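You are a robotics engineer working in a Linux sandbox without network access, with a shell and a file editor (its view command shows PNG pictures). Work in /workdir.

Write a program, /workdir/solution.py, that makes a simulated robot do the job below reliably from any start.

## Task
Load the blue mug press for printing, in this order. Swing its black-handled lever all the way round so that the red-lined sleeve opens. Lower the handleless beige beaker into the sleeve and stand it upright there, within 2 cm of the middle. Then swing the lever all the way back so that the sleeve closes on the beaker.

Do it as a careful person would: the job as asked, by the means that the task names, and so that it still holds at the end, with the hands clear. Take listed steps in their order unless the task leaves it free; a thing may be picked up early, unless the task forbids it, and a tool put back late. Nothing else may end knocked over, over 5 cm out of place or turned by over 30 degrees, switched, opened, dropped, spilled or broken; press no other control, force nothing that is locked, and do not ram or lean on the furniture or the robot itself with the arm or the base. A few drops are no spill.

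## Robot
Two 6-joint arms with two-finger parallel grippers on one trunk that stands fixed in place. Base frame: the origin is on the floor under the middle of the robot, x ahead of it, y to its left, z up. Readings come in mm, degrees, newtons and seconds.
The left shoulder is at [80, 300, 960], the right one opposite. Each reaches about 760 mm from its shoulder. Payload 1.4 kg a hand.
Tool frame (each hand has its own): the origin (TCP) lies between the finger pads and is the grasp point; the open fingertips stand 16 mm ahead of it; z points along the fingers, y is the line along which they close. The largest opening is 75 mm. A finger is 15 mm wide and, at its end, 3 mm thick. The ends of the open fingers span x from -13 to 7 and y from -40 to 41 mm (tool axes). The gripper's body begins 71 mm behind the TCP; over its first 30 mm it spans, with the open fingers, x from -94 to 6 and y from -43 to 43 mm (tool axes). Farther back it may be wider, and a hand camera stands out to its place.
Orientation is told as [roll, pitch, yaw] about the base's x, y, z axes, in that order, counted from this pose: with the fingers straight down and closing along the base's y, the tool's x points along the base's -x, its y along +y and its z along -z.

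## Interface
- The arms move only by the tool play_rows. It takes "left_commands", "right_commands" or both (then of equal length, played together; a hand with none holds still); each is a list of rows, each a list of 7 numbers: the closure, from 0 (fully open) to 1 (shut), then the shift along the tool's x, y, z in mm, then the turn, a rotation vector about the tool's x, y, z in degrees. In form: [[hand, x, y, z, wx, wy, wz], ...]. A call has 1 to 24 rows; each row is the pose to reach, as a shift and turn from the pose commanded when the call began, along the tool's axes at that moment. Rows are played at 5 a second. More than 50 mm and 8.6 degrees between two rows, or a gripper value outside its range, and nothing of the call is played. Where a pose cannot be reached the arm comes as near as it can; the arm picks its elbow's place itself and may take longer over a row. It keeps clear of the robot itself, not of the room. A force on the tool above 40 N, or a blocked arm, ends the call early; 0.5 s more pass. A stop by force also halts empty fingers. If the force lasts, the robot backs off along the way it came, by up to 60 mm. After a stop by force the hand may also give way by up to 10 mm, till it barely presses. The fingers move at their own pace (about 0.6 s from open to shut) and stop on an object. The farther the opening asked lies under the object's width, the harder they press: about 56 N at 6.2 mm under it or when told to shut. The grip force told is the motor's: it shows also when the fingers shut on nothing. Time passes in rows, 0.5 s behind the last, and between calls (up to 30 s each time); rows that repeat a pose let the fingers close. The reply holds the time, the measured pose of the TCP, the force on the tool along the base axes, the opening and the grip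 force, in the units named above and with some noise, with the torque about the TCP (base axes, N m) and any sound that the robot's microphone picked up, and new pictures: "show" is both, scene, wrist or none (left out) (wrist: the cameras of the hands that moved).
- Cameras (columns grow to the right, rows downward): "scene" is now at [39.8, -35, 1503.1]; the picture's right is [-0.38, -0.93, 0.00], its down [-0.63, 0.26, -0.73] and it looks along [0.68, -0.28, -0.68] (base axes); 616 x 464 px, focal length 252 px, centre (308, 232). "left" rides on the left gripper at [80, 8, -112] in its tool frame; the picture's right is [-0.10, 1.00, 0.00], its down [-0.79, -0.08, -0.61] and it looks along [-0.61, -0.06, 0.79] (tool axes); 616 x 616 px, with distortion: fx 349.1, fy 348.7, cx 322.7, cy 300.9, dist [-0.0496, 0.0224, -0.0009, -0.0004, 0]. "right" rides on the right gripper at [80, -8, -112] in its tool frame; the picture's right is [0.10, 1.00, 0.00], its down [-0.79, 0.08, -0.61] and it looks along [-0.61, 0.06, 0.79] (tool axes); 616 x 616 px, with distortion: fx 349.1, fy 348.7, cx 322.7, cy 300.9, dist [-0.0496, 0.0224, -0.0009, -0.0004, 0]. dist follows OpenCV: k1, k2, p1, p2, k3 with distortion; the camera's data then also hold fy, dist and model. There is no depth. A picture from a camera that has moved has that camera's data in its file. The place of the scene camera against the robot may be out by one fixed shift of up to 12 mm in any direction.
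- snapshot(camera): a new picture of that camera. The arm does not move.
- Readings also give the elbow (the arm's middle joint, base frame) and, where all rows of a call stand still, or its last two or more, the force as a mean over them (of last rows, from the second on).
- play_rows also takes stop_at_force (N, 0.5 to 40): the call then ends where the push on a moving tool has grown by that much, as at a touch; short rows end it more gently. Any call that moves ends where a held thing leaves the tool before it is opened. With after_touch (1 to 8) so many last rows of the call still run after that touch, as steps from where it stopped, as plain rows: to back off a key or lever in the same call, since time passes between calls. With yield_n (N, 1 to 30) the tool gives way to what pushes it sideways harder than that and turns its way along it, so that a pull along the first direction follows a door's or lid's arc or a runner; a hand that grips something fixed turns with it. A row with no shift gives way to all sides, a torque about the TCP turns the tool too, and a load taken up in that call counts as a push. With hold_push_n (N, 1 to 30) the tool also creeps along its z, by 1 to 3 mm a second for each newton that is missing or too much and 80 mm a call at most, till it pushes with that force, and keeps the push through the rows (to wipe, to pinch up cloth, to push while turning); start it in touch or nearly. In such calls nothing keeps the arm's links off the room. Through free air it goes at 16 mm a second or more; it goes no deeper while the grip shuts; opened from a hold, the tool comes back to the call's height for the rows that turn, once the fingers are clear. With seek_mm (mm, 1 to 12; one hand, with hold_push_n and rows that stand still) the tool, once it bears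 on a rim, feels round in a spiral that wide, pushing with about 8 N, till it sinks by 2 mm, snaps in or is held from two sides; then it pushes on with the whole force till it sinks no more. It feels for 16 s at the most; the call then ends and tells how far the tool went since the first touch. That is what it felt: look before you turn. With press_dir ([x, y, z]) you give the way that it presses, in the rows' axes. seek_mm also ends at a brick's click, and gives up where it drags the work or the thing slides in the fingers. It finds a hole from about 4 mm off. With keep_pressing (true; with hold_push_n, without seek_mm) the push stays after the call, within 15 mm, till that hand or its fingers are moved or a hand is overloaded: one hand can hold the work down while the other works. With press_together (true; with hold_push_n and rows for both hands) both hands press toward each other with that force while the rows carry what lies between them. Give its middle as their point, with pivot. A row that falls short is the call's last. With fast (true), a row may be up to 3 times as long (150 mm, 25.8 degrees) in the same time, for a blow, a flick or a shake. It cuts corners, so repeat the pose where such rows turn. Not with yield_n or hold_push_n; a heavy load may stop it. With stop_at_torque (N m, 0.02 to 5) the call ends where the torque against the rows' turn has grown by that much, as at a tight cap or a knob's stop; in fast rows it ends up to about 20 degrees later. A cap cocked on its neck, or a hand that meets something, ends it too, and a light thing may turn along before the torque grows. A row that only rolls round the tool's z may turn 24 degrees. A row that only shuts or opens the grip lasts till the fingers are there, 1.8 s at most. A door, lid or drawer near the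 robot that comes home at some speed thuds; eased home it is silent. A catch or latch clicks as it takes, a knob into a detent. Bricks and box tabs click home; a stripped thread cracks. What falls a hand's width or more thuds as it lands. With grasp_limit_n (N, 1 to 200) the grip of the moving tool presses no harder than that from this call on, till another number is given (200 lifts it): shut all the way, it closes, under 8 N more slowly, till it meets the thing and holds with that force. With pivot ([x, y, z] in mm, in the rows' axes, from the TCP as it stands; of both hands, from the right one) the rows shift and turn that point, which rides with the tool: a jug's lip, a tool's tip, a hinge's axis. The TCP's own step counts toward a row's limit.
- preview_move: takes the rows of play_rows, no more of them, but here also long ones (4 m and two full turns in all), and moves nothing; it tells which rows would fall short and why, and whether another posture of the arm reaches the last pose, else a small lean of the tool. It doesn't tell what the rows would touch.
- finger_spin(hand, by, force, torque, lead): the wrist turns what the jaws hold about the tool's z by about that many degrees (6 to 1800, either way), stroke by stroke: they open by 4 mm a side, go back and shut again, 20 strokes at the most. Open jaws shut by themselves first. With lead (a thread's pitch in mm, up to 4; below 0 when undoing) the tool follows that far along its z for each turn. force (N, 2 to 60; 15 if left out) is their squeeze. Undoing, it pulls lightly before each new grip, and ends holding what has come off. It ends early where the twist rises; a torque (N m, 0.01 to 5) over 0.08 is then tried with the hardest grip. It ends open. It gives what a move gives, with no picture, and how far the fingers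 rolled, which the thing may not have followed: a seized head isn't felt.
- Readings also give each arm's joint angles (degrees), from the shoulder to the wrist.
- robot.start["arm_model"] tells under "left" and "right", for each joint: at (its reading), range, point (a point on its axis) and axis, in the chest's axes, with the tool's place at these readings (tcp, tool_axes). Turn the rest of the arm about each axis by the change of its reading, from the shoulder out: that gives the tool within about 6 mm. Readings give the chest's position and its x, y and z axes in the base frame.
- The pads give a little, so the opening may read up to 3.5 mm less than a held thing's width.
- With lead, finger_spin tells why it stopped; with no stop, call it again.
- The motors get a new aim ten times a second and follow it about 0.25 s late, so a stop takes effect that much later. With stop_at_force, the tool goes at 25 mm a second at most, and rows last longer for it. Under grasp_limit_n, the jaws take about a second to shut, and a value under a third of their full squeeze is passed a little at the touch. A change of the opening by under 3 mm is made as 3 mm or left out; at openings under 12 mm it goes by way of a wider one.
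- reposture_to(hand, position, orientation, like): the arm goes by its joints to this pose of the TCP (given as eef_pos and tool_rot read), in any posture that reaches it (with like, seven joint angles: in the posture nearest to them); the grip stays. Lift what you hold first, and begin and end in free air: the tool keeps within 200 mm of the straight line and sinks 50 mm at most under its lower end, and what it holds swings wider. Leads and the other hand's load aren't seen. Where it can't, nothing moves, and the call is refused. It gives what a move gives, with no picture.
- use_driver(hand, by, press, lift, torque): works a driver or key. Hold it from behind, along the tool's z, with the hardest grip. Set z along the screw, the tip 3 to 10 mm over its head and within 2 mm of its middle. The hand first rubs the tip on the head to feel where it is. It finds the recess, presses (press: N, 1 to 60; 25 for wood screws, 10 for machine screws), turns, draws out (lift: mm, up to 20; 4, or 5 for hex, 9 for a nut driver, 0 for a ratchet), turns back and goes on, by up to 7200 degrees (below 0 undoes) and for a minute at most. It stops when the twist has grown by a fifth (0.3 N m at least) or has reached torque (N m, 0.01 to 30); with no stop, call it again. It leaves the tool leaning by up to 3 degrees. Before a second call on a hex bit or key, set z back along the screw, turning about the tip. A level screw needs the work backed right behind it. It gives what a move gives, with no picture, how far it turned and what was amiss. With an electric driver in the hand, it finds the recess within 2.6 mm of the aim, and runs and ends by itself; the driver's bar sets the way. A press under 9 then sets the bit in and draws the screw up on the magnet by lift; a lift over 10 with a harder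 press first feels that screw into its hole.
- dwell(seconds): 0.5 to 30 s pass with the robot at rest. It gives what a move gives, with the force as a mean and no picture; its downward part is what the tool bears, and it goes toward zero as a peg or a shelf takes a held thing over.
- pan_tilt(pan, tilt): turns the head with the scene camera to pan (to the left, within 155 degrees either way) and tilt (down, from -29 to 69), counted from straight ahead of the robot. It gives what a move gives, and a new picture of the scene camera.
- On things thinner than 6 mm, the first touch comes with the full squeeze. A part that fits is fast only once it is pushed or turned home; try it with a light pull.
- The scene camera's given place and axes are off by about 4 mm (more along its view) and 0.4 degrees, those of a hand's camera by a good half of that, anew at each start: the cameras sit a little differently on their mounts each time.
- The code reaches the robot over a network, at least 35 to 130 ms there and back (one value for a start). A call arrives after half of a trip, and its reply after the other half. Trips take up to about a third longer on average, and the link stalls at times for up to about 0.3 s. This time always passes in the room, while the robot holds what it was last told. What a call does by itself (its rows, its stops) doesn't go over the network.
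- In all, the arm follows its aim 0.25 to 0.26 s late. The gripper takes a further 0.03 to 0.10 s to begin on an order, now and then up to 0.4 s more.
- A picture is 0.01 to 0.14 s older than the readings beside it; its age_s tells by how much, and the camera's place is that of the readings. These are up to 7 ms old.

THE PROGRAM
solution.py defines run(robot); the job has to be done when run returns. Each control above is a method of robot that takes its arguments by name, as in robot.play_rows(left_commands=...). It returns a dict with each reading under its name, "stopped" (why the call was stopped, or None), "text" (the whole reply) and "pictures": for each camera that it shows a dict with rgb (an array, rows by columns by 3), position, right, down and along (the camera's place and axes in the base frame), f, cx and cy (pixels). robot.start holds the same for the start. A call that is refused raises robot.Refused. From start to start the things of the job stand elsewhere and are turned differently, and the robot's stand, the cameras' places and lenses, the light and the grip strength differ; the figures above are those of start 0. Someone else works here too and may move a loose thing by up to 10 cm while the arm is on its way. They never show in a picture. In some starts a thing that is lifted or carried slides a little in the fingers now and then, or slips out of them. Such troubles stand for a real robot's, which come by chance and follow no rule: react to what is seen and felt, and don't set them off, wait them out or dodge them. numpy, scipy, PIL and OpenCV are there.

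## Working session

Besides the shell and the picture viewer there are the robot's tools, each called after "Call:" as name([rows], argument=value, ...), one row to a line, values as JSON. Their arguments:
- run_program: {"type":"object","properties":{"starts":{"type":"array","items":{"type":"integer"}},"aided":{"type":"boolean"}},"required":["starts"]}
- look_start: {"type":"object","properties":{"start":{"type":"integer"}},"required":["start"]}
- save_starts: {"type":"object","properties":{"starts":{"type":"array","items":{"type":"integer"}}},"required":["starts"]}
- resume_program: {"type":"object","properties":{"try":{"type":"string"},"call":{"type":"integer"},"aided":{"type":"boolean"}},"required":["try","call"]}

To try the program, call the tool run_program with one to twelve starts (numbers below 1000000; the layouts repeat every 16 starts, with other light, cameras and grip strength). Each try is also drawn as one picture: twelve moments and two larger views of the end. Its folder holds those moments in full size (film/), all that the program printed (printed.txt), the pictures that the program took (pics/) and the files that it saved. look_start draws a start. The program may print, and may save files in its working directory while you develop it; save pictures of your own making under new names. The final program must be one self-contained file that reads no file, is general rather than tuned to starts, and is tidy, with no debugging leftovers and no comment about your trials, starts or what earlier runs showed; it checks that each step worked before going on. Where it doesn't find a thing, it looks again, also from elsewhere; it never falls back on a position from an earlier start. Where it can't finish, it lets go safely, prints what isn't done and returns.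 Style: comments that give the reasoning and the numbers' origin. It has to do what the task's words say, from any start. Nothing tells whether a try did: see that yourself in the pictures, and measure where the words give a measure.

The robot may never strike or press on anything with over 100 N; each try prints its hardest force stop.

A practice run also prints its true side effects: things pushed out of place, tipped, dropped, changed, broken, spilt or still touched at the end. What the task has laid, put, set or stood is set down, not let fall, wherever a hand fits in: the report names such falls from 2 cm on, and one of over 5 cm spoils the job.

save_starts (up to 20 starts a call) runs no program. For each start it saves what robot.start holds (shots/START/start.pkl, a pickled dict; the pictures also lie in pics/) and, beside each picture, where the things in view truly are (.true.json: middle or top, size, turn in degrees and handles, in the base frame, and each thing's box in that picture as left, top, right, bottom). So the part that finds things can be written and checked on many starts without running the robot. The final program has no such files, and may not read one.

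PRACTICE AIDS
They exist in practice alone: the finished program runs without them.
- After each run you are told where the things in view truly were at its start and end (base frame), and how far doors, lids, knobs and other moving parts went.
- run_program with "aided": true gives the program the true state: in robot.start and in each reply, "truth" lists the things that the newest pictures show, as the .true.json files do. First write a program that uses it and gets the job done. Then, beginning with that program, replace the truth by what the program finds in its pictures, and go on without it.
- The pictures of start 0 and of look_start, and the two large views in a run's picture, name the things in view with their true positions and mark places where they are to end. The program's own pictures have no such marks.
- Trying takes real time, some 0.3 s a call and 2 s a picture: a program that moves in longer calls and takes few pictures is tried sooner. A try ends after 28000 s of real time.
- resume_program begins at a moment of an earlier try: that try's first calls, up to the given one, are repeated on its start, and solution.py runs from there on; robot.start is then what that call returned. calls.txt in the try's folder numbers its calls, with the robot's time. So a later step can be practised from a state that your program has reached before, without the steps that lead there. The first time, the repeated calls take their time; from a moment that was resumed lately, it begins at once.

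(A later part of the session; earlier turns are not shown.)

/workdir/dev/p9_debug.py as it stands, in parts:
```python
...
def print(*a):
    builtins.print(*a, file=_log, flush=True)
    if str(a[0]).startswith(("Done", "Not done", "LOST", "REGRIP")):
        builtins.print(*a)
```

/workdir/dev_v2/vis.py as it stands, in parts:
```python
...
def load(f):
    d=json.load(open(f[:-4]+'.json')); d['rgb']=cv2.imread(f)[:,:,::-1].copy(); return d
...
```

Call:
run_program(starts=[58,15,12,37,75,20,18,17], aided=true)

```text
start 58: the program ran to its end; ended at 160 s after 85 calls; force stops 0; side effects: none; picture: runs/017_start58/film.png
truly, at the start (base frame, mm): mug press clamp middle [528.0, 8.0, 974.0], turned to 58.0 degrees (shut 0.0, open 58.0); bisque beaker middle [468.0, -271.0, 933.0], turned 32.0 degrees; mug press cradle top [598.0, 0.0, 904.0], turned -90.0 degrees; hardboard place mat middle [513.0, 280.0, 886.0], turned -87.0 degrees; hardboard place mat middle [513.0, 280.0, 882.0], turned -90.0 degrees; heat press heat dial middle [599.0, 465.0, 922.0], turned to 0.0 degrees (shut 0.0, open 180.0); transfer card middle [678.0, 280.0, 883.0], turned -93.0 degrees; transfer card middle [678.0, 280.0, 881.0], turned -90.0 degrees; screen bench fourth unit top drawer middle [617.0, 407.0, 741.0], slid to 0.0 (shut 0.0, open 380.0); heat press power switch middle [631.0, 480.0, 1015.0], turned to -24.0 degrees (shut -24.0, open 24.0); mug press jaw middle [573.0, 4.0, 949.0], turned to -0.0 degrees (shut 0.0, open 14.0); mug with transfer middle [668.0, -247.0, 927.0], turned -90.0 degrees; screen bench fourth unit second drawer middle [617.0, 407.0, 595.0], slid to 0.0 (shut 0.0, open 380.0); mug press middle [633.0, 0.0,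 960.0], turned -90.0 degrees; heat press middle [698.0, 625.0, 947.0], turned -90.0 degrees
truly, at the end (base frame, mm): mug press clamp middle [528.0, 8.0, 974.0], turned to 57.9 degrees (shut 0.0, open 58.0); bisque beaker middle [606.0, -3.0, 959.0], turned 5.0 degrees; mug press cradle top [598.0, 0.0, 904.0], turned -90.0 degrees; hardboard place mat middle [513.0, 280.0, 886.0], turned -87.0 degrees; hardboard place mat middle [513.0, 280.0, 882.0], turned -90.0 degrees; heat press heat dial middle [599.0, 465.0, 922.0], turned to 0.0 degrees (shut 0.0, open 180.0); mug with transfer middle [668.0, -247.0, 927.0], turned -90.0 degrees; transfer card middle [678.0, 280.0, 883.0], turned -93.0 degrees; transfer card middle [678.0, 280.0, 881.0], turned -90.0 degrees
truly, parts that move: mug press clamp turns from 0 (shut) to 58 (open) degrees: 58 at the start, -0 to 58 on the way, 57.9 at the end; heat press heat dial turns from 0 (shut) to 180 (open) degrees: 0 at the start, 0 to 0 on the way, 0 at the end; screen bench fourth unit top drawer slides from 0 (shut) to 380 (open) mm: 0 at the start, 0 to 0 on the way, 0 at the end; heat press power switch turns from -24 (shut) to 24 (open) degrees: -24 at the start, -24 to -24 on the way, -24 at the end; mug press jaw turns from 0 (shut) to 14 (open) degrees: -0 at the start, -0 to 2.6 on the way, 2.4 at the end; screen bench fourth unit second drawer slides from 0 (shut) to 380 (open) mm: 0 at the start, 0 to 0 on the way, 0 at the end; mug press power switch turns from -24 (shut) to 24 (open) degrees: -24 at the start, -24 to -24 on the way, -24 at the end
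Done

start 15: the program ran to its end; ended at 174 s after 91 calls; force stops 0; side effects: none; picture: runs/017_start15/film.png
truly, at the start (base frame, mm): mug press clamp middle [528.0, -42.0, 974.0], turned to 58.0 degrees (shut 0.0, open 58.0); bisque beaker middle [454.0, -140.0, 933.0], turned -91.0 degrees; hardboard place mat middle [513.0, 230.0, 886.0], turned -87.0 degrees; hardboard place mat middle [513.0, 230.0, 882.0], turned -90.0 degrees; heat press heat dial middle [599.0, 415.0, 922.0], turned to 0.0 degrees (shut 0.0, open 180.0); mug with transfer middle [668.0, -297.0, 927.0], turned -90.0 degrees; screen bench fourth unit top drawer middle [617.0, 357.0, 741.0], slid to 0.0 (shut 0.0, open 380.0); transfer card middle [678.0, 230.0, 883.0], turned -93.0 degrees; transfer card middle [678.0, 230.0, 881.0], turned -90.0 degrees; mug press jaw middle [573.0, -46.0, 949.0], turned to -0.0 degrees (shut 0.0, open 14.0); screen bench fourth unit second drawer middle [617.0, 357.0, 595.0], slid to 0.0 (shut 0.0, open 380.0); mug press middle [633.0, -50.0, 960.0], turned -90.0 degrees; heat press middle [698.0, 575.0, 947.0], turned -90.0 degrees; screen bench fifth unit door middle [449.0, -212.0, 466.0], turned to 0.0 degrees (shut 0.0, open 95.0)
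truly, at the end (base frame, mm): mug press clamp middle [528.0, -42.0, 974.0], turned to 57.9 degrees (shut 0.0, open 58.0); bisque beaker middle [604.0, -47.0, 959.0], turned -110.0 degrees; mug press cradle top [598.0, -50.0, 904.0], turned -90.0 degrees; hardboard place mat middle [513.0, 230.0, 886.0], turned -87.0 degrees; hardboard place mat middle [513.0, 230.0, 882.0], turned -90.0 degrees; heat press heat dial middle [599.0, 415.0, 922.0], turned to 0.0 degrees (shut 0.0, open 180.0); mug with transfer middle [668.0, -297.0, 927.0], turned -90.0 degrees; mug press jaw middle [570.0, -45.0, 949.0], turned to 2.8 degrees (shut 0.0, open 14.0); heat press hot plate middle [683.0, 620.0, 1117.0], slid to -0.0 (shut 0.0, open 14.0); transfer card middle [678.0, 230.0, 883.0], turned -93.0 degrees; transfer card middle [678.0, 230.0, 881.0], turned -90.0 degrees
truly, parts that move: mug press clamp turns from 0 (shut) to 58 (open) degrees: 58 at the start, -0 to 58 on the way, 57.9 at the end; heat press heat dial turns from 0 (shut) to 180 (open) degrees: 0 at the start, 0 to 0 on the way, 0 at the end; screen bench fourth unit top drawer slides from 0 (shut) to 380 (open) mm: 0 at the start, 0 to 0 on the way, 0 at the end; mug press jaw turns from 0 (shut) to 14 (open) degrees: -0 at the start, -0 to 3 on the way, 2.8 at the end; screen bench fourth unit second drawer slides from 0 (shut) to 380 (open) mm: 0 at the start, 0 to 0 on the way, 0 at the end; screen bench fifth unit door turns from 0 (shut) to 95 (open) degrees: 0 at the start, 0 to 0 on the way, 0 at the end; heat press hot plate slides from 0 (shut) to 14 (open) mm: -0 at the start, -0 to -0 on the way, -0 at the end; mug press power switch turns from -24 (shut) to 24 (open) degrees: -24 at the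 start, -24 to -24 on the way, -24 at the end
Done

start 12: the program ran to its end; ended at 150 s after 85 calls; force stops 0; side effects: none; picture: runs/017_start12/film.png
truly, at the start (base frame, mm): mug press clamp middle [578.0, 158.0, 974.0], turned to 58.0 degrees (shut 0.0, open 58.0); bisque beaker middle [589.0, -104.0, 933.0], turned 90.0 degrees; mug press cradle top [648.0, 150.0, 904.0], turned -90.0 degrees; hardboard place mat middle [563.0, 430.0, 886.0], turned -87.0 degrees; hardboard place mat middle [563.0, 430.0, 882.0], turned -90.0 degrees; mug press jaw middle [623.0, 154.0, 949.0], turned to -0.0 degrees (shut 0.0, open 14.0); transfer card middle [728.0, 430.0, 883.0], turned -93.0 degrees; transfer card middle [728.0, 430.0, 881.0], turned -90.0 degrees; mug press middle [683.0, 150.0, 960.0], turned -90.0 degrees; mug with transfer middle [718.0, -97.0, 927.0], turned -90.0 degrees; screen bench fourth unit top drawer middle [667.0, 557.0, 741.0], slid to 0.0 (shut 0.0, open 380.0)
truly, at the end (base frame, mm): mug press clamp middle [578.0, 158.0, 974.0], turned to 57.9 degrees (shut 0.0, open 58.0); bisque beaker middle [657.0, 152.0, 959.0], turned 114.0 degrees; hardboard place mat middle [563.0, 430.0, 886.0], turned -87.0 degrees; hardboard place mat middle [563.0, 430.0, 882.0], turned -90.0 degrees; mug press jaw middle [621.0, 154.0, 949.0], turned to 2.2 degrees (shut 0.0, open 14.0)
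truly, parts that move: mug press clamp turns from 0 (shut) to 58 (open) degrees: 58 at the start, -0 to 58 on the way, 57.9 at the end; mug press jaw turns from 0 (shut) to 14 (open) degrees: -0 at the start, -0 to 2.2 on the way, 2.2 at the end; screen bench fourth unit top drawer slides from 0 (shut) to 380 (open) mm: 0 at the start, 0 to 0 on the way, 0 at the end; mug press power switch turns from -24 (shut) to 24 (open) degrees: -24 at the start, -24 to -24 on the way, -24 at the end
Done

start 37: the program ran to its end; ended at 171 s after 88 calls; force stops 0; side effects: none; picture: runs/017_start37/film.png
truly, at the start (base frame, mm): mug press clamp middle [578.0, 158.0, 974.0], turned to 58.0 degrees (shut 0.0, open 58.0); bisque beaker middle [560.0, -136.0, 933.0], turned 95.0 degrees; hardboard place mat middle [563.0, 430.0, 886.0], turned -87.0 degrees; hardboard place mat middle [563.0, 430.0, 882.0], turned -90.0 degrees; mug press jaw middle [623.0, 154.0, 949.0], turned to -0.0 degrees (shut 0.0, open 14.0); transfer card middle [728.0, 430.0, 883.0], turned -93.0 degrees; transfer card middle [728.0, 430.0, 881.0], turned -90.0 degrees; mug press middle [683.0, 150.0, 960.0], turned -90.0 degrees; mug with transfer middle [718.0, -97.0, 927.0], turned -90.0 degrees; screen bench fourth unit top drawer middle [667.0, 557.0, 741.0], slid to 0.0 (shut 0.0, open 380.0); heat press heat dial middle [649.0, 615.0, 922.0], turned to 0.0 degrees (shut 0.0, open 180.0)
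truly, at the end (base frame, mm): mug press clamp middle [578.0, 158.0, 974.0], turned to 57.9 degrees (shut 0.0, open 58.0); bisque beaker middle [657.0, 151.0, 959.0], turned 120.0 degrees; hardboard place mat middle [563.0, 430.0, 886.0], turned -87.0 degrees; hardboard place mat middle [563.0, 430.0, 882.0], turned -90.0 degrees; mug press jaw middle [621.0, 154.0, 949.0], turned to 2.2 degrees (shut 0.0, open 14.0)
truly, parts that move: mug press clamp turns from 0 (shut) to 58 (open) degrees: 58 at the start, -0 to 58 on the way, 57.9 at the end; mug press jaw turns from 0 (shut) to 14 (open) degrees: -0 at the start, -0 to 2.4 on the way, 2.2 at the end; screen bench fourth unit top drawer slides from 0 (shut) to 380 (open) mm: 0 at the start, 0 to 0 on the way, 0 at the end; heat press heat dial turns from 0 (shut) to 180 (open) degrees: 0 at the start, 0 to 0 on the way, 0 at the end; mug press power switch turns from -24 (shut) to 24 (open) degrees: -24 at the start, -24 to -24 on the way, -24 at the end
Done

start 75: the program ran to its end; ended at 163 s after 84 calls; force stops 0; side effects: bisque ware tipped; picture: runs/017_start75/film.png
truly, at the start (base frame, mm): mug press clamp middle [578.0, 158.0, 974.0], turned to 58.0 degrees (shut 0.0, open 58.0); bisque beaker middle [607.0, -72.0, 933.0], turned 170.0 degrees; hardboard place mat middle [563.0, 430.0, 886.0], turned -87.0 degrees; hardboard place mat middle [563.0, 430.0, 882.0], turned -90.0 degrees; mug press jaw middle [623.0, 154.0, 949.0], turned to -0.0 degrees (shut 0.0, open 14.0); transfer card middle [728.0, 430.0, 883.0], turned -93.0 degrees; transfer card middle [728.0, 430.0, 881.0], turned -90.0 degrees; mug press middle [683.0, 150.0, 960.0], turned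 -90.0 degrees; mug with transfer middle [718.0, -97.0, 927.0], turned -90.0 degrees; screen bench fourth unit top drawer middle [667.0, 557.0, 741.0], slid to 0.0 (shut 0.0, open 380.0)
truly, at the end (base frame, mm): mug press clamp middle [560.0, 237.0, 974.0], turned to 0.0 degrees (shut 0.0, open 58.0); bisque beaker middle [619.0, -25.0, 912.0], turned -53.0 degrees; mug press cradle top [648.0, 150.0, 904.0], turned -90.0 degrees; hardboard place mat middle [563.0, 430.0, 886.0], turned -87.0 degrees; hardboard place mat middle [563.0, 430.0, 882.0], turned -90.0 degrees; mug press jaw middle [580.0, 196.0, 949.0], turned to -0.0 degrees (shut 0.0, open 14.0)
truly, parts that move: mug press clamp turns from 0 (shut) to 58 (open) degrees: 58 at the start, -0 to 58 on the way, 0 at the end; mug press jaw turns from 0 (shut) to 14 (open) degrees: -0 at the start, -0 to -0 on the way, -0 at the end; screen bench fourth unit top drawer slides from 0 (shut) to 380 (open) mm: 0 at the start, 0 to 0 on the way, 0 at the end; mug press power switch turns from -24 (shut) to 24 (open) degrees: -24 at the start, -24 to -24 on the way, -24 at the end; heat press heat dial turns from 0 (shut) to 180 (open) degrees: 0 at the start, 0 to 0 on the way, 0 at the end; heat press power switch turns from -24 (shut) to 24 (open) degrees: -24 at the start, -24 to -24 on the way, -24 at the end
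LOST
LOST
Not done: the beaker is not to be seen

start 20: the program ran to its end; ended at 158 s after 87 calls; force stops 0; side effects: none; picture: runs/017_start20/film.png
truly, at the start (base frame, mm): mug press clamp middle [528.0, 58.0, 974.0], turned to 58.0 degrees (shut 0.0, open 58.0); bisque beaker middle [532.0, -163.0, 933.0], turned -40.0 degrees; mug press cradle top [598.0, 50.0, 904.0], turned -90.0 degrees; hardboard place mat middle [513.0, 330.0, 886.0], turned -87.0 degrees; hardboard place mat middle [513.0, 330.0, 882.0], turned -90.0 degrees; transfer card middle [678.0, 330.0, 883.0], turned -93.0 degrees; transfer card middle [678.0, 330.0, 881.0], turned -90.0 degrees; mug with transfer middle [668.0, -197.0, 927.0], turned -90.0 degrees; screen bench fourth unit top drawer middle [617.0, 457.0, 741.0], slid to 0.0 (shut 0.0, open 380.0); mug press jaw middle [573.0, 54.0, 949.0], turned to -0.0 degrees (shut 0.0, open 14.0); heat press power switch middle [631.0, 530.0, 1015.0], turned to -24.0 degrees (shut -24.0, open 24.0); mug press middle [633.0, 50.0, 960.0], turned -90.0 degrees; screen bench fourth unit second drawer middle [617.0, 457.0, 595.0], slid to 0.0 (shut 0.0, open 380.0); heat press middle [698.0, 675.0, 947.0], turned -90.0 degrees
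truly, at the end (base frame, mm): mug press clamp middle [528.0, 58.0, 974.0], turned to 57.9 degrees (shut 0.0, open 58.0); bisque beaker middle [607.0, 51.0, 958.0], turned 0.0 degrees; hardboard place mat middle [513.0, 330.0, 886.0], turned -87.0 degrees; hardboard place mat middle [513.0, 330.0, 882.0], turned -90.0 degrees; heat press heat dial middle [599.0, 515.0, 922.0], turned to 0.0 degrees (shut 0.0, open 180.0); transfer card middle [678.0, 330.0, 883.0], turned -93.0 degrees; transfer card middle [678.0, 330.0, 881.0], turned -90.0 degrees; mug press jaw middle [571.0, 54.0, 949.0], turned to 2.3 degrees (shut 0.0, open 14.0); mug with transfer middle [668.0, -197.0, 927.0], turned -90.0 degrees
truly, parts that move: mug press clamp turns from 0 (shut) to 58 (open) degrees: 58 at the start, -0 to 58 on the way, 57.9 at the end; screen bench fourth unit top drawer slides from 0 (shut) to 380 (open) mm: 0 at the start, 0 to 0 on the way, 0 at the end; mug press jaw turns from 0 (shut) to 14 (open) degrees: -0 at the start, -0 to 2.4 on the way, 2.3 at the end; heat press power switch turns from -24 (shut) to 24 (open) degrees: -24 at the start, -24 to -24 on the way, -24 at the end; screen bench fourth unit second drawer slides from 0 (shut) to 380 (open) mm: 0 at the start, 0 to 0 on the way, 0 at the end; heat press heat dial turns from 0 (shut) to 180 (open) degrees: 0 at the start, 0 to 0 on the way, 0 at the end; mug press power switch turns from -24 (shut) to 24 (open) degrees: -24 at the start, -24 to -24 on the way, -24 at the end
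Done

start 18: the program ran to its end; ended at 148 s after 79 calls; force stops 0; side effects: none; picture: runs/017_start18/film.png
truly, at the start (base frame, mm): mug press clamp middle [528.0, 58.0, 974.0], turned to 58.0 degrees (shut 0.0, open 58.0); bisque beaker middle [462.0, -243.0, 933.0], turned 117.0 degrees; mug press cradle top [598.0, 50.0, 904.0], turned -90.0 degrees; hardboard place mat middle [513.0, 330.0, 886.0], turned -87.0 degrees; hardboard place mat middle [513.0, 330.0, 882.0], turned -90.0 degrees; transfer card middle [678.0, 330.0, 883.0], turned -93.0 degrees; transfer card middle [678.0, 330.0, 881.0], turned -90.0 degrees; screen bench fourth unit top drawer middle [617.0, 457.0, 741.0], slid to 0.0 (shut 0.0, open 380.0); mug press jaw middle [573.0, 54.0, 949.0], turned to -0.0 degrees (shut 0.0, open 14.0); mug with transfer middle [668.0, -197.0, 927.0], turned -90.0 degrees; mug press middle [633.0, 50.0, 960.0], turned -90.0 degrees; screen bench fourth unit second drawer middle [617.0, 457.0, 595.0], slid to 0.0 (shut 0.0, open 380.0)
truly, at the end (base frame, mm): mug press clamp middle [528.0, 58.0, 974.0], turned to 57.9 degrees (shut 0.0, open 58.0); bisque beaker middle [605.0, 53.0, 958.0], turned 130.0 degrees; hardboard place mat middle [513.0, 330.0, 886.0], turned -87.0 degrees; hardboard place mat middle [513.0, 330.0, 882.0], turned -90.0 degrees; heat press power switch middle [631.0, 530.0, 1015.0], turned to -24.0 degrees (shut -24.0, open 24.0); heat press heat dial middle [599.0, 515.0, 922.0], turned to 0.0 degrees (shut 0.0, open 180.0); transfer card middle [678.0, 330.0, 883.0], turned -93.0 degrees; transfer card middle [678.0, 330.0, 881.0], turned -90.0 degrees; mug with transfer middle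 [668.0, -197.0, 927.0], turned -90.0 degrees; mug press jaw middle [570.0, 55.0, 949.0], turned to 2.8 degrees (shut 0.0, open 14.0)
truly, parts that move: mug press clamp turns from 0 (shut) to 58 (open) degrees: 58 at the start, -0 to 58 on the way, 57.9 at the end; screen bench fourth unit top drawer slides from 0 (shut) to 380 (open) mm: 0 at the start, 0 to 0 on the way, 0 at the end; mug press jaw turns from 0 (shut) to 14 (open) degrees: -0 at the start, -0 to 2.9 on the way, 2.8 at the end; screen bench fourth unit second drawer slides from 0 (shut) to 380 (open) mm: 0 at the start, 0 to 0 on the way, 0 at the end; heat press heat dial turns from 0 (shut) to 180 (open) degrees: 0 at the start, 0 to 0 on the way, 0 at the end; heat press power switch turns from -24 (shut) to 24 (open) degrees: -24 at the start, -24 to -24 on the way, -24 at the end; mug press power switch turns from -24 (shut) to 24 (open) degrees: -24 at the start, -24 to -24 on the way, -24 at the end
Done

start 17: the program ran to its end; ended at 170 s after 90 calls; force stops 0; side effects: none; picture: runs/017_start17/film.png
truly, at the start (base frame, mm): mug press clamp middle [528.0, -42.0, 974.0], turned to 58.0 degrees (shut 0.0, open 58.0); bisque beaker middle [560.0, -301.0, 933.0], turned 76.0 degrees; mug press cradle top [598.0, -50.0, 904.0], turned -90.0 degrees; hardboard place mat middle [513.0, 230.0, 886.0], turned -87.0 degrees; hardboard place mat middle [513.0, 230.0, 882.0], turned -90.0 degrees; heat press heat dial middle [599.0, 415.0, 922.0], turned to 0.0 degrees (shut 0.0, open 180.0); screen bench fourth unit top drawer middle [617.0, 357.0, 741.0], slid to 0.0 (shut 0.0, open 380.0); mug with transfer middle [668.0, -297.0, 927.0], turned -90.0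 degrees; transfer card middle [678.0, 230.0, 883.0], turned -93.0 degrees; transfer card middle [678.0, 230.0, 881.0], turned -90.0 degrees; heat press power switch middle [631.0, 430.0, 1015.0], turned to -24.0 degrees (shut -24.0, open 24.0); mug press jaw middle [573.0, -46.0, 949.0], turned to -0.0 degrees (shut 0.0, open 14.0); screen bench fourth unit second drawer middle [617.0, 357.0, 595.0], slid to 0.0 (shut 0.0, open 380.0); mug press middle [633.0, -50.0, 960.0], turned -90.0 degrees; heat press middle [698.0, 575.0, 947.0], turned -90.0 degrees; screen bench fifth unit door middle [449.0, -212.0, 466.0], turned to 0.0 degrees (shut 0.0, open 95.0)
truly, at the end (base frame, mm): mug press clamp middle [528.0, -42.0, 974.0], turned to 57.9 degrees (shut 0.0, open 58.0); bisque beaker middle [605.0, -47.0, 959.0], turned 61.0 degrees; mug press cradle top [598.0, -50.0, 904.0], turned -90.0 degrees; hardboard place mat middle [513.0, 230.0, 886.0], turned -87.0 degrees; hardboard place mat middle [513.0, 230.0, 882.0], turned -90.0 degrees; heat press heat dial middle [599.0, 415.0, 922.0], turned to 0.0 degrees (shut 0.0, open 180.0); mug with transfer middle [668.0, -297.0, 927.0], turned -90.0 degrees; transfer card middle [678.0, 230.0, 883.0], turned -93.0 degrees; transfer card middle [678.0, 230.0, 881.0], turned -90.0 degrees; mug press jaw middle [570.0, -46.0, 949.0], turned to 2.8 degrees (shut 0.0, open 14.0); heat press hot plate middle [683.0, 620.0, 1117.0], slid to -0.0 (shut 0.0, open 14.0); heat press middle [698.0, 575.0, 947.0], turned -90.0 degrees
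truly, parts that move: mug press clamp turns from 0 (shut) to 58 (open) degrees: 58 at the start, -0 to 58 on the way, 57.9 at the end; heat press heat dial turns from 0 (shut) to 180 (open) degrees: 0 at the start, 0 to 0 on the way, 0 at the end; screen bench fourth unit top drawer slides from 0 (shut) to 380 (open) mm: 0 at the start, 0 to 0 on the way, 0 at the end; heat press power switch turns from -24 (shut) to 24 (open) degrees: -24 at the start, -24 to -24 on the way, -24 at the end; mug press jaw turns from 0 (shut) to 14 (open) degrees: -0 at the start, -0 to 3 on the way, 2.8 at the end; screen bench fourth unit second drawer slides from 0 (shut) to 380 (open) mm: 0 at the start, 0 to 0 on the way, 0 at the end; screen bench fifth unit door turns from 0 (shut) to 95 (open) degrees: 0 at the start, 0 to 0 on the way, 0 at the end; heat press hot plate slides from 0 (shut) to 14 (open) mm: -0 at the start, -0 to -0 on the way, -0 at the end
Done
```

```bash
cd /workdir; python3 dev/sumry.py 17 | cut -c1-420; awk '/pinch miss/{f=1} f' runs/017_start75/log.txt | grep -v "clamp\|not pink" | sed 's/ q \[.*\] dq \[[^]]*\]//' | cut -c1-230 | head -90
```

```text
start12 ['l58'] maxnew [5.  4.8 1.5] miss ['[-0.9 -0.9  0.  -0.5  0.3  0.2]', '[ 0.5  0.1 -0.2 -1.2 -2.7  2.5]'] hold [ 1.4  1.1  0.1  3.6 -0.7 -0. ] drift 4.6 w ['10.3', '3.0'] {'not pink': 4} lev ['-0.1', '-0.1', '58.1', '58.1', '58.3', '0.1'] Done [657. 152. 959.   2.]
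start15 ['r48', 'r48'] maxnew [6.7 4.6 5.7] miss ['[-0.1 -0.1 -0.2 -1.5 -0.7 -1.2]', '[ 0.9 -0.6  0.   2.3 -2.4 -1.5]'] hold [ 1.5  0.2 -0.6  0.6  2.5  1.6] drift 0.5 w ['10.9', '3.1'] {'not seen': 1, 'not pink': 10} lev ['0.1', '-0.2', '58.1', '58.0', '58.3', '-0.1'] Done [604. -47. 959.   2.]
start17 ['r48', 'r48'] maxnew [2.2 2.8 2.8] miss ['[-0.3  0.3 -0.   0.1  0.3 -2.5]', '[0.7 0.3 0.3 2.6 0.6 0.2]'] hold [ 1.8 -1.1 -0.4 -0.1  2.3 -0.2] drift 0.4 w ['8.2', '7.1'] {'not seen': 2, 'not pink': 7} lev ['-0.1', '0.1', '58.0', '58.1', '57.9', '-0.1'] Done [605. -47. 959.   1.]
start18 ['r60'] maxnew [13.2 12.3  3.3] miss ['[ 0.2 -0.5 -0.1 -2.2  0.7 -3. ]'] hold [ 1.5  2.3  0.   2.6  0.5 -0.8] drift 3.8 w ['3.9', '2.9'] {'out of reach': 1, 'not pink': 6} lev ['-0.1', '-0.3', '59.2', '59.1', '59.6', '0.2'] Done [605.  53. 958.   1.]
start20 ['l56'] maxnew [3.3 5.3 3.8] miss ['[-0.6 -0.9 -0.1 -0.3  1.4  3.1]', '[-0.3 -0.2 -0.1 -0.9 -3.9  6.7]'] hold [ 1.8  0.6  0.4  1.8  0.3 -1.9] drift 0.4 w ['9.0', '3.2'] {'not pink': 5} lev ['0.3', '0.1', '59.4', '59.2', '59.7', '0.3'] Done [607.  51. 958.   0.]
start37 ['l58', 'l50'] maxnew [3.6 2.6 1.7] miss ['[-0.1 -0.1 -0.1 -0.1  0.3  0.7]', '[ 0.3 -0.3 -0.1 -1.2 -0.6 -3. ]'] hold [ 1.8 -0.3  0.4  1.2  0.8  1. ] drift 5.3 w ['11.3', '2.9'] {'not seen': 1, 'out of reach': 1, 'not pink': 9} lev ['-0.0', '-0.1', '58.2', '58.2', '58.4', '0.1'] Done [657. 151. 959.   1.]
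start58 ['r54'] maxnew [5.7 3.5 4.4] miss ['[-0.1  0.3 -0.1  0.9  0.7 -1.5]', '[ 0.4  0.1  0.1  2.3 -0.6 -1.6]'] hold [ 1.5 10.3 -0.5 -6.   1.4  2.4] drift 0.9 w ['10.6', '2.9'] {'AFRESH': 1, 'out of reach': 1, 'not pink': 6} lev ['-0.1', '-0.2', '57.9', '58.0', '59.5', '0.0'] Done [606.  -3. 959.   1.]
start75 ['l62', 'l54'] maxnew [2.8 2.1 3.1] miss ['[-0.1 -0.5  0.  -0.7  0.  -1.4]', '[ 0.4 -0.3 -0.2  0.8 -2.9 -0.1]', '[ 0.3  0.  -0.  -0.7  0.4 -0.9]'] hold [ 1.5  4.2  0.2 -3.8  1.6  0.9] drift 0.0 w ['10.6', '3.0'] {'out of reach': 1, 'LOST': 2, 'not pink': 19} lev ['0.4', '0.1', '58.3'] Not done: the beaker is not to be seen [619. -25. 912.  88.]
   pinch miss [-0.1 -0.5  0.  -0.7  0.  -1.4]
   left t 68.9 n 4 at [ -71.4 -243.7  110.3] lag [ 0.3  0.1 -0.  -0.5  1.7  0.5] F [2.0, -1.7, 1.2] [0.14, 0.14, 0.02] w 10.6 53.3  
   wedged 10.6
   left t 70.5 n 4 at [ -71.3 -243.8  110.5] lag [ 0.2  0.1 -0.  -0.4  1.6  0.7] F [2.7, -1.9, 1.2] [0.12, 0.0, 0.02] w 27.7 0.1  
   left t 73.3 n 11 at [ -58.4 -252.8  115.6] lag [-0.3 -0.4 -0.4  1.   1.3  5.7] F [-3.9, 4.3, -0.5] [0.0, -0.06, -0.06] w 27.7 0.1  
   left t 74.2 n 2 at [ -59.1 -252.6  114.8] lag [-0.6 -0.7 -0.6  1.4  1.3  9. ] F [1.4, 0.3, 2.0] [0.02, 0.05, -0.11] w 27.7 0.0  
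   left t 75.2 n 2 at [ -59.8 -252.4  109.9] lag [-0.4 -0.4 -0.4  1.1  1.6  7.7] F [-2.0, 2.2, 0.6] [0.0, 0.0, -0.05] w 27.7 0.0  
   look left 17/20 err [-6.5 -0.3  1.   7.8 -4.8 -2. ] new [ 0.1  0.4  0.  -0.2  0.5 -3.1] sd [0.6 0.6 0.6 4.1 2.9 3.3] 
   beaker 111 125 foot [ -45.6 -225.5    5.6] lean 1.4 x [ 0.5 -0.   1.6 -3.   1.1]
      TRUE bisque beaker [607.0, -72.0, 933.0] 0 None
   pinch miss [ 0.4 -0.3 -0.2  0.8 -2.9 -0.1]
   left t 76.7 n 2 at [ -59.7 -254.1  107.8] lag [-0.4 -0.2 -0.1  0.5  2.2  5.7] F [-2.2, 2.6, 0.4] [0.02, 0.05, 0.03] w 27.7 0.0  
   left t 78.3 n 4 at [ -59.1 -254.7  110.1] lag [-0.5 -1.1  0.3  1.2  1.5  8. ] F [-1.5, 2.1, 2.2] [0.01, 0.15, 0.04] w 8.0 53.7  
   left t 81.1 n 11 at [ -72.4 -250.6  113.5] lag [  0.8   1.3   0.3  -1.7  -1.6 -12.2] F [-1.6, 0.2, -1.7] [-0.03, -0.05, 0.07] w 3.0 52.8  
   look left 0/0 err [-5.4  0.5  1.3  6.5 -3.   2.6] new [0. 0. 0. 0. 0. 0.] sd [0.7 0.8 0.6 4.8 3.8 5.1] 
   beaker 113 126 foot [ -47.2 -238.2    7.6] lean 3.3 x [-4.5 -2.2  1.9 -3.8 -0.8]
      TRUE bisque beaker [604.0, -87.0, 934.0] 2 None
   hold [ 1.5  4.2  0.2 -3.8  1.6  0.9]
   left t 84.7 n 12 at [-124.9 -181.5  137.2] lag [ 0.2  0.8 -0.5 -1.6 -3.8 -4.1] F [-0.5, -1.5, 0.2] [-0.02, 0.05, -0.03] w 0.0 40.5 stopped in row 12 (left hand): the held thing left the tool; the commanded pose is now the measu
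LOST
   left t 86.3 n 4 at [-124.9 -181.4  137.2] lag [0.  0.  0.  0.  0.1 0. ] F [1.3, -1.3, 0.6] [-0.04, 0.03, -0.01] w 22.0 0.1  
   left t 89.1 n 11 at [-124.9 -180.7  199.4] lag [-0.3 -0.4 -0.1  0.3  0.4  2.3] F [-3.8, 3.3, -2.2] [0.0, -0.07, -0.05] w 22.0 0.0  
   left t 94.1 n 22 at [-329.9  226.2  231.2] lag [ 0.2 -0.8 -0.   2.   0.8  1.5] F [1.9, -0.7, 2.4] [0.02, -0.05, 0.06] w 22.0 0.0  
      TRUE bisque beaker [544.0, -19.0, 933.0] 0 None
beaker at [-102.8 -169.3   -0.5]
PLAN left [ 1.  0. 24.] 54
   left t 101.2 n 21 at [-169.7 -144.5  161.5] lag [ 0.2  0.1  0.5 -1.9  5.2  1. ] F [-3.8, 3.2, -1.1] [0.01, 0.06, -0.01] w 28.1 0.0  
   look left 17/17 err [-5.1  0.3  1.8  7.  -4.6  1.4] new [ 0.2  0.1  0.  -0.1  0.3 -0.6] sd [0.5 0.6 0.5 3.7 3.2 2.4] 
   beaker 123 131 foot [-109.2 -168.1    3. ] lean 1.1 x [-0.8 -0.7 -7.1  2.3  3.4]
      TRUE bisque beaker [544.0, -19.0, 933.0] 0 None
   left t 103.7 n 7 at [-136.2 -185.8  141.9] lag [ 0.3  0.2 -0.  -2.5  4.2  1.9] F [-6.3, 4.1, -2.4] [0.1, 0.05, -0.03] w 28.1 0.0  
   look left 0/0 err [-5.4  0.2  1.7  7.2 -4.6  1.9] new [0. 0. 0. 0. 0. 0.] sd [0.5 0.6 0.5 4.  3.2 2.6] 
   beaker 98 102 foot [-109.1 -169.     3.1] lean 1.2 x [-0.1 -0.   0.6 -1.   0.2]
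      TRUE bisque beaker [544.0, -19.0, 933.0] 0 None
   left t 106.0 n 7 at [-132.1 -189.7  130.3] lag [-0.  -0.4 -0.2  0.5  2.4  6.8] F [-0.8, 0.6, 0.4] [0.02, 0.0, -0.03] w 28.1 0.1  
   left t 107.8 n 6 at [-132.8 -190.4  117.3] lag [-0.1 -0.8 -0.2  0.7  2.2  7.5] F [0.9, 0.6, 0.9] [0.05, 0.05, -0.04] w 28.1 0.0  
   left t 108.7 n 2 at [-133.1 -190.9  109.6] lag [-0.4 -0.8  0.1  0.9  1.8  7.6] F [1.5, 0.7, 1.7] [0.07, 0.01, -0.03] w 28.1 0.2  
   left t 109.7 n 2 at [-133.3 -191.3  105.6] lag [-0.4 -0.5  0.   1.   1.3  6.8] F [-2.9, 1.6, 0.4] [0.01, 0.01, -0.05] w 28.1 0.1  
   look left 0/0 err [-5.4  0.3  1.7  7.3 -4.7  2. ] new [0. 0. 0. 0. 0. 0.] sd [0.5 0.6 0.5 4.1 3.3 2.6] 
   beaker 115 135 foot [-110.  -168.8    3.6] lean 0.9 x [ 0.3  0.2  0.  -1.   1.1]
      TRUE bisque beaker [544.0, -19.0, 933.0] 0 None
   pinch miss [ 0.3  0.  -0.  -0.7  0.4 -0.9]
   left t 111.6 n 4 at [-131.9 -191.   107. ] lag [-0.4 -1.1  0.3  2.5  1.5  8.2] F [-2.2, 1.8, 0.9] [0.01, -0.01, -0.03] w 3.0 53.2  
   left t 113.8 n 8 at [-138.2 -187.7  111.3] lag [  1.2   1.8   0.7  -4.8   6.3 -10.9] F [-5.5, 4.6, -3.5] [-0.02, 0.0, -0.01] w 3.0 53.1  
   look left 0/0 err [-5.3  0.2  2.   7.7 -5.   1.3] new [0. 0. 0. 0. 0. 0.] sd [0.7 0.8 0.6 4.3 3.6 4.8] 
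   beaker 124 135 foot [-123.  -165.1    8.5] lean 4.0 x [-1.2  1.   1.9 -2.1  0.9]
      TRUE bisque beaker [535.0, -16.0, 937.0] 5 None
   hold [ 1.8 -0.4 -0.  -0.5  1.7  0.7]
   left t 116.1 n 16 at [-109.9 -156.4  176.8] lag [   0.8    5.6  -31.3  -74.6 -112.2  -56.7] F [-1.3, -1.2, -0.3] [0.0, 0.02, 0.0] w 0.0 40.6 stopped in row 5 (left hand): the held thing left the tool; the commanded pose is now 
   left t 120.5 n 19 at [-54.3 -62.5 214.6] lag [ 0.2 -0.1 -0.9 -2.5 -0.9  2. ] F [-2.6, 0.5, -1.5] [0.0, -0.02, -0.05] w 0.0 40.8  
LOST
   left t 122.1 n 4 at [-53.8 -61.5 214.4] lag [ 0.3 -0.3 -0.4 -2.   0.1  1.8] F [-3.6, 2.4, -1.7] [0.03, 0.06, -0.02] w 22.0 0.0  
   left t 124.1 n 11 at [-54.7 -60.5 233.8] lag [  1.1   1.8  -0.4  -2.7   0.8 -38.2] F [3.6, -2.9, 0.6] [0.14, 0.13, -0.02] w 22.0 0.0  [('left hand out of reach, approached as far as the arm can', "row 5 (row 5: the arm can't ta
   left t 128.7 n 20 at [-332.6  223.1  219.9] lag [ -1.3  -0.8   0.8  -0.7  -2.4 -10. ] F [-0.5, -1.8, -4.0] [0.03, -0.06, 0.09] w 22.0 0.0  
      TRUE bisque beaker [619.0, -25.0, 912.0] 88 None
      TRUE bisque beaker [619.0, -25.0, 912.0] 88 None
      TRUE bisque beaker [619.0, -25.0, 912.0] 88 None
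   right t 138.7 n 24 at [-153.4  -76.7  197.5] lag [ 0.1 -0.1 -0.3 -1.6 -1.5  2.9] F [-2.8, -3.8, -0.5] [-0.03, 0.01, 0.05] w 74.9 0.1  
   look right 71/116 err [-0.6 -1.5 -1.  11.6 -1.1 -2.2] new [-0.6 -1.5 -1.  11.6 -1.1 -2.2] sd [ 2.9  2.6  3.  13.8 14.6 16.8] 
   right t 140.9 n 6 at [-154.8  -70.   193.8] lag [ -0.9   1.2  -0.3   1.    0.4 -12.5] F [2.6, 1.6, -0.6] [0.01, 0.03, 0.03] w 74.9 0.2  
   look right 80/120 err [-0.7 -1.6 -0.8 12.8 -0.3 -3.1] new [-0.7 -1.6 -0.8 12.8 -0.3 -3.1] sd [ 3.   2.7  3.  13.9 14.6 17. ] 
   right t 144.1 n 11 at [-168.  -118.6  220. ] lag [ 0.2  0.1  0.3 -3.1  2.  -0.1] F [-4.2, -2.3, -2.4] [0.02, -0.03, -0.01] w 74.9 0.1  
   look right 87/110 err [-0.4 -1.9  1.5 17.3  4.  -5.3] new [-0.4 -1.9  1.5 17.3  4.  -5.3] sd [ 2.8  2.5  3.2 13.6 14.5 16. ] 
   right t 147.4 n 12 at [-188.3 -249.8  237.8] lag [-0.4  0.7  0.1  1.1  2.8 -8.2] F [2.5, 1.5, 1.6] [-0.02, -0.01, 0.04] w 74.9 0.0  
   look right 75/94 err [-0.5 -1.9  1.6 19.4  1.7 -6.3] new [-0.  -0.3 -0.1  2.  -1.1 -0.3] sd [0.6 0.5 0.6 3.  3.1 2.7] 
   right t 152.2 n 17 at [-330.4 -518.6  223.6] lag [ 0.2  0.9 -0.2 -0.7  1.4 -1.6] F [2.2, -0.1, 2.7] [0.02, 0.06, -0.05] w 74.9 0.0  
   left t 156.2 n 17 at [-142.    37.7  237.9] lag [-1.2 -1.7  0.4 -2.   2.7  8. ] F [-0.8, 1.3, -0.9] [-0.05, 0.06, -0.03] w 22.0 0.0  
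   look left 99/106 err [-5.2 -2.4  3.1 11.8 -4.5 -2.2] new [-0.   0.   0.1  0.1 -0.9  0.1] sd [0.3 0.3 0.3 1.4 1.4 1.4] 
   left t 159.7 n 13 at [-198.3  142.6  244.9] lag [-1.  -1.1  0.4 -0.8 -1.2 -0.4] F [4.0, -1.1, 3.4] [0.01, 0.05, 0.05] w 22.0 0.1  
   look left 104/116 err [-4.7 -3.5  3.  12.5 -4.1  0.5] new [-0.3 -0.1 -0.1 -0.6 -1.5  2.4] sd [0.5 0.5 0.5 2.5 2.3 2.3] 
   left t 163.4 n 13 at [-332.1  222.7  228.6] lag [-1.1 -1.4  0.7  0.5 -1.1 -3. ] F [3.0, -0.4, 2.6] [0.01, 0.04, 0.07] w 22.0 0.0  
Not done: the beaker is not to be seen
```

```bash
cd /workdir; cat dev/fits.py; python3 - <<'E'
import pickle
F=pickle.load(open('runs/017_start75/fits.pkl','rb'))
print([(i,f[4],f[5]) for i,f in enumerate(F)][-22:])
E
for s in 12 15 17 18 20 37 58; do echo == $s; awk '/hold \[/{f++} f>=1' runs/017_start$s/log.txt | grep -v "clamp\|not pink\|look\| beaker [0-9]" | sed 's/ q \[.*\] dq \[[^]]*\]//; s/ F \[.*//' | cut -c1-130 | head -11; grep heights runs/017_start$s/log.txt; grep past runs/017_start$s/log.txt | tr -s ' ' | tr '\n' ';'; echo; done
```

```text
import sys,pickle,cv2,numpy as np,glob
# fits.py run first last : montage of the pictures with their fitted outlines
run=glob.glob(f"/workdir/runs/{sys.argv[1]}")[0]
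F=pickle.load(open(run+'/fits.pkl','rb'));ims={};txt={}
for k,d,px,e,a,s,_ in F:
    im=ims.setdefault(k,(d['rgb'].copy(),'dist' in d))[0];txt[k]=txt.get(k,'')+f' {a}/{s}'
    for p,x in zip(px,e): cv2.circle(im,tuple(np.round(p*16).astype(int)),16,(0,255,0) if abs(x)<1.2 else (255,0,255),-1,cv2.LINE_AA,4)
out=[]
for i,(k,(im,h)) in enumerate(ims.items()):
    c=np.zeros((616,616,3),np.uint8);c[:im.shape[0]]=im[::-1,::-1,::-1] if h else im[:,:,::-1];cv2.putText(c,f'#{i}'+txt[k],(5,20),0,.6,(0,255,255),2);out.append(c)
print(len(out),'pictures')
sel=[out[int(i)] for i in sys.argv[2].split(',') if int(i)<len(out)]
cols=int(sys.argv[3]) if len(sys.argv)>3 else 3
while len(sel)%cols: sel.append(sel[0]*0)
m=np.vstack([np.hstack(sel[i:i+cols]) for i in range(0,len(sel),cols)])
if cols>3: m=cv2.resize(m,None,fx=3/cols,fy=3/cols,interpolation=cv2.INTER_AREA)
cv2.imwrite('/workdir/m1.png',m)
[(34, 9, 57), (35, 18, 51), (36, 3, 44), (37, 15, 58), (38, 11, 60), (39, 15, 61), (40, 8, 51), (41, 12, 61), (42, 10, 63), (43, 25, 46), (44, 0, 43), (45, 71, 116), (46, 80, 120), (47, 87, 110), (48, 75, 94), (49, 45, 170), (50, 17, 111), (51, 41, 122), (52, 99, 106), (53, 104, 116), (54, 15, 89), (55, 22, 94)]
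== 12
   hold [ 1.4  1.1  0.1  3.6 -0.7 -0. ]
   left t 82.6 n 13 at [-121.3 -187.9  114.1] lag [  2.1   3.5  -0.1  -5.7   0.8 -25.3]
      TRUE bisque beaker [545.0, -14.0, 940.0] 4 None
   hold [ 1.5  1.  -0.1  3.4 -0.8  0. ]
   left t 86.9 n 17 at [-25.9 -46.1 235.5] lag [  0.6   2.4  -0.8  -4.6  -3.3 -12.4]
   left t 88.7 n 6 at [-26.  -42.5 215.6] lag [  0.8   3.6  -0.7  -3.4  -3.1 -22.1]
   left t 91.6 n 12 at [ -7.  -31.5 147.8] lag [  0.6   3.    0.2  -9.2  -0.6 -14.9]
      TRUE bisque beaker [647.0, 147.0, 971.0] 1 None
   hold [ 2.1  1.  -0.5  3.5 -1.   4.6]
   left t 93.0 n 2 at [ -4.2 -34.2 141.7] lag [  0.5   3.2   0.3  -9.2   0.4 -16.5]
   left t 94.0 n 2 at [ -1.4 -35.  143.6] lag [  0.3   2.5   0.2  -8.   -0.5 -11.5]
   heights [38.7 34.2 36.2 32.7 29.6 26.7 26.8 26.4 26. ]
 past 6 is 54.5 F 5.0; past 9 is 56.6 F 5.2; past 12 is 59.2 F 5.5; past 15 is 59.5 F 7.5; past 18 is 59.6 F 9.8; past 21 is 59.9 F 11.1; past 24 is 60.2 F 11.4; past 6 is -2.2 F 6.7; past 9 is -2.6 F 10.8; past 12 is -2.8 F 13.7; past 15 is -3.4 F 16.1;
== 15
   hold [ 1.5  0.2 -0.6  0.6  2.5  1.6]
   right t 105.3 n 18 at [-18.8 -39.5 228.5] lag [ -1.3   2.   -0.   -2.1  -3.9 -11.1]
   right t 108.6 n 13 at [  5.5 -29.3 140.4] lag [ -1.4   1.6  -0.1  -3.8  -3.3 -10.4]
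      TRUE bisque beaker [599.0, -44.0, 972.0] 1 None
   hold [ 1.5  0.5 -0.5  1.1  2.8  1.9]
   right t 110.2 n 2 at [  5.2 -25.6 138.6] lag [ -1.3   1.9   0.   -5.   -1.8 -10.5]
   right t 111.3 n 2 at [  6.4 -26.8 138.3] lag [-1.2  1.7 -0.2 -4.9 -1.  -7.8]
   right t 112.3 n 2 at [  6.8 -28.  133.9] lag [-1.3  1.9 -0.3 -4.9 -0.8 -9.3]
   right t 113.3 n 2 at [  6.8 -28.1 128.9] lag [ -1.4   2.1  -0.4  -5.1  -0.1 -11.3]
   right t 114.4 n 2 at [ 10.  -27.3 128. ] lag [-1.   1.6 -0.4 -2.1  0.5 -8.9]
   right t 115.4 n 2 at [ 10.3 -27.4 127.6] lag [-0.8  1.2 -0.3 -1.9  0.4 -6.2]
   heights [39.3 36.6 36.3 31.9 26.9 26.1 25.8 25.4]
 past 6 is 57.1 F 5.5; past 9 is 59.2 F 6.5; past 12 is 59.5 F 10.2; past 15 is 59.8 F 12.9; past 18 is 60.0 F 13.2; past 21 is 60.3 F 15.6; past 24 is 60.6 F 18.3; past 6 is 2.2 F 8.4; past 9 is -1.7 F 5.8; past 12 is -2.0 F 9.8; past 15 is -2.4 F 9.3; past 18 is -2.6 F 10.9; past 21 is -2.9 F 13.4; past 24 is -3.0 F 14.5;
== 17
   hold [ 1.8 -1.1 -0.4 -0.1  2.3 -0.2]
   right t 102.0 n 16 at [-24.1 -40.9 228.2] lag [ -1.1   2.    0.1  -4.   -3.5 -10.3]
   right t 105.4 n 14 at [  1.4 -29.3 138.7] lag [-1.3  2.1  0.3 -9.  -2.6 -9.4]
      TRUE bisque beaker [594.0, -47.0, 968.0] 1 None
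   hold [ 2.1 -0.9 -0.2  0.3  2.4 -0.1]
   right t 107.0 n 2 at [  3.1 -29.3 131. ] lag [ -1.7   2.6   0.2  -9.6  -3.4 -12.6]
   right t 108.1 n 2 at [  6.9 -28.2 130.6] lag [ -1.5   2.3   0.4  -7.5  -1.9 -10.1]
   right t 109.2 n 2 at [  7.4 -28.2 127.2] lag [ -1.6   2.2   0.3  -6.9  -1.  -10.5]
   right t 110.2 n 2 at [  9.3 -27.6 126.5] lag [-1.2  1.5  0.3 -5.  -0.3 -8.3]
   right t 111.2 n 2 at [  9.3 -27.7 126. ] lag [-1.   1.6  0.4 -4.9 -0.4 -5.8]
   right t 112.2 n 2 at [  9.  -27.5 126.2] lag [-1.   1.5  0.4 -5.2 -0.2 -2.6]
   heights [36.9 30.7 30.5 27.1 26.5 26.1 26.4]
 past 6 is 54.9 F 5.9; past 9 is 58.9 F 4.5; past 12 is 60.6 F 8.0; past 15 is 60.9 F 11.1; past 18 is 61.2 F 12.3; past 21 is 61.6 F 17.3; past 6 is 2.8 F 5.7; past 9 is -0.9 F 2.8; past 12 is -1.1 F 8.0; past 15 is -1.3 F 8.8; past 18 is -1.5 F 10.8; past 21 is -1.6 F 13.4; past 24 is -1.7 F 14.0;
== 18
   hold [ 1.5  2.3  0.   2.6  0.5 -0.8]
   right t 82.8 n 17 at [ -90.7 -196.6  128.5] lag [ -1.1   2.5  -0.4  -5.9  -6.1 -15.1]
      TRUE bisque beaker [506.0, -109.0, 953.0] 2 None
   hold [ 1.9  4.1  0.1  2.1  0.3 -0.7]
   right t 86.9 n 15 at [-17.2 -37.8 221.6] lag [ -2.2   2.1   0.3  -2.5  -3.4 -16.2]
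   right t 90.1 n 13 at [  5.6 -29.4 145.2] lag [ -1.5   1.9   0.3  -5.9  -1.  -11.6]
      TRUE bisque beaker [597.0, 59.0, 967.0] 0 None
   hold [2.2 4.6 0.3 2.7 0.1 3. ]
   right t 91.6 n 2 at [  7.6 -27.9 143.6] lag [-1.4  1.5  0.2 -5.6 -0.9 -8.8]
   right t 92.5 n 2 at [  8.1 -30.4 141. ] lag [-1.2  1.6  0.3 -5.9 -1.4 -8.4]
   right t 93.5 n 2 at [  8.3 -30.9 139.5] lag [-1.3  1.5  0.2 -6.4 -1.1 -7. ]
   heights [37.6 37.4 34.9 33.2 28.3 28.6 28.4 28.3]
 past 6 is 56.9 F 5.0; past 9 is 59.1 F 5.1; past 12 is 59.6 F 6.9; past 15 is 59.9 F 9.0; past 18 is 60.3 F 10.6; past 21 is 60.4 F 12.7; past 24 is 60.9 F 13.6; past 6 is -2.2 F 7.3; past 9 is -2.4 F 10.6; past 12 is -2.5 F 17.6;
== 20
   hold [ 1.8  0.6  0.4  1.8  0.3 -1.9]
   left t 89.0 n 10 at [-132.  -178.7  115. ] lag [  2.6   3.3  -0.2  -5.8   2.3 -25.5]
      TRUE bisque beaker [492.0, -112.0, 942.0] 4 None
   hold [ 1.9  0.6  0.4  1.8  0.3 -1.9]
   left t 93.4 n 17 at [-30.3 -44.9 234.7] lag [  0.7   1.8  -1.1  -4.8  -2.3 -10.4]
   left t 95.2 n 6 at [-31.6 -41.4 213.5] lag [  1.3   3.   -1.   -4.4  -3.  -20. ]
   left t 98.2 n 12 at [ -6.4 -28.1 145.2] lag [  1.1   2.7  -0.2  -8.5   1.6 -12.9]
      TRUE bisque beaker [599.0, 49.0, 977.0] 1 None
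   hold [ 2.1  0.4  0.   1.7  0.2 -1.7]
   left t 99.6 n 2 at [ -2.5 -34.2 144.7] lag [ 0.5  2.   0.2 -6.6  0.4 -6.8]
   left t 100.6 n 2 at [ -2.  -33.2 134.3] lag [  0.7   2.2   0.1  -5.7   0.3 -11.2]
   heights [44.6 44.2 34.1 27.6 26.8 26.4 25.9]
 past 6 is 57.9 F 3.4; past 9 is 59.2 F 5.6; past 12 is 59.4 F 7.0; past 15 is 59.7 F 8.7; past 18 is 59.9 F 9.3; past 21 is 60.3 F 13.1; past 24 is 60.5 F 13.6; past 6 is -1.4 F 5.5; past 9 is -2.6 F 11.1; past 12 is -2.7 F 13.2; past 15 is -2.8 F 15.0; past 18 is -3.0 F 16.6;
== 37
   hold [ 1.8 -0.3  0.4  1.2  0.8  1. ]
   left t 103.8 n 14 at [-124.3 -184.1  115.5] lag [  2.1   3.1  -0.2  -6.3   0.5 -21.9]
      TRUE bisque beaker [547.0, -14.0, 937.0] 3 None
   hold [2.4 0.2 0.4 1.2 0.5 6.3]
   left t 108.2 n 16 at [-40.2 -41.5 235.1] lag [  0.7   2.5  -0.7  -6.8  -2.5 -12.5]
   left t 111.7 n 14 at [ -2.7 -30.8 146.7] lag [  0.1   2.1   0.2  -6.5  -1.  -10. ]
      TRUE bisque beaker [653.0, 148.0, 971.0] 1 None
   hold [2.4 0.3 0.2 1.2 0.6 6.3]
   left t 113.3 n 2 at [ -1.7 -32.8 143.2] lag [ 0.2  2.   0.4 -5.6 -1.1 -8.8]
   left t 114.4 n 2 at [ -2.2 -33.  135.1] lag [  0.5   2.5   0.2  -5.5  -1.7 -14. ]
   left t 115.5 n 2 at [ -1.2 -33.4 133.2] lag [  0.4   2.3   0.2  -4.5  -2.1 -12.8]
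   heights [38.6 36.9 29.  27.1 26.8 26.5 26.3]
 past 6 is 53.7 F 4.5; past 9 is 56.2 F 4.7; past 12 is 59.4 F 5.0; past 15 is 59.7 F 8.0; past 18 is 59.9 F 8.2; past 21 is 60.1 F 10.4; past 24 is 60.2 F 11.3; past 6 is -0.2 F 7.9; past 9 is -3.0 F 10.0; past 12 is -3.1 F 13.2; past 15 is -3.1 F 14.8; past 18 is -3.2 F 17.1;
== 58
   hold [ 1.5 10.3 -0.5 -6.   1.4  2.4]
   right t 94.5 n 14 at [-102.6 -193.8  135.1] lag [-0.9  2.2 -0.1 -8.5 -4.1 -9.8]
      TRUE bisque beaker [501.0, -158.0, 963.0] 1 None
   hold [ 1.4 10.5 -0.5 -5.6  1.5  2.5]
   right t 98.8 n 15 at [-41.6 -45.  217. ] lag [ -1.5   2.6   0.4  -4.8  -5.6 -12.8]
   right t 102.0 n 12 at [-12.  -30.8 142.3] lag [ -1.5   2.6   0.2  -7.7  -2.8 -10.7]
      TRUE bisque beaker [589.0, 6.0, 967.0] 5 None
   hold [ 1.2 10.8 -0.4 -5.1  1.8  2.6]
   right t 103.5 n 2 at [-13.2 -30.8 117.9] lag [ -2.7   4.6   0.2 -10.1  -3.8 -27.3]
   right t 104.5 n 2 at [ -7.  -27.  132.9] lag [ -0.9   1.4   0.2  -3.    0.1 -10. ]
   right t 105.6 n 2 at [ -8.6 -34.  109.3] lag [ -2.4   4.3   0.2  -9.7  -4.5 -29.8]
   heights [35.6 14.1 30.5  5.3 32.1]
 past 6 is 59.5 F 4.1; past 9 is 59.8 F 6.7; past 12 is 60.1 F 8.1; past 15 is 60.4 F 10.3; past 18 is 60.6 F 11.9; past 21 is 60.8 F 14.0; past 24 is 61.2 F 15.0; past 6 is -1.7 F 11.2; past 9 is -1.9 F 12.3; past 12 is -2.0 F 16.0; past 15 is -2.2 F 15.8; past 18 is -2.5 F 16.3;
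```

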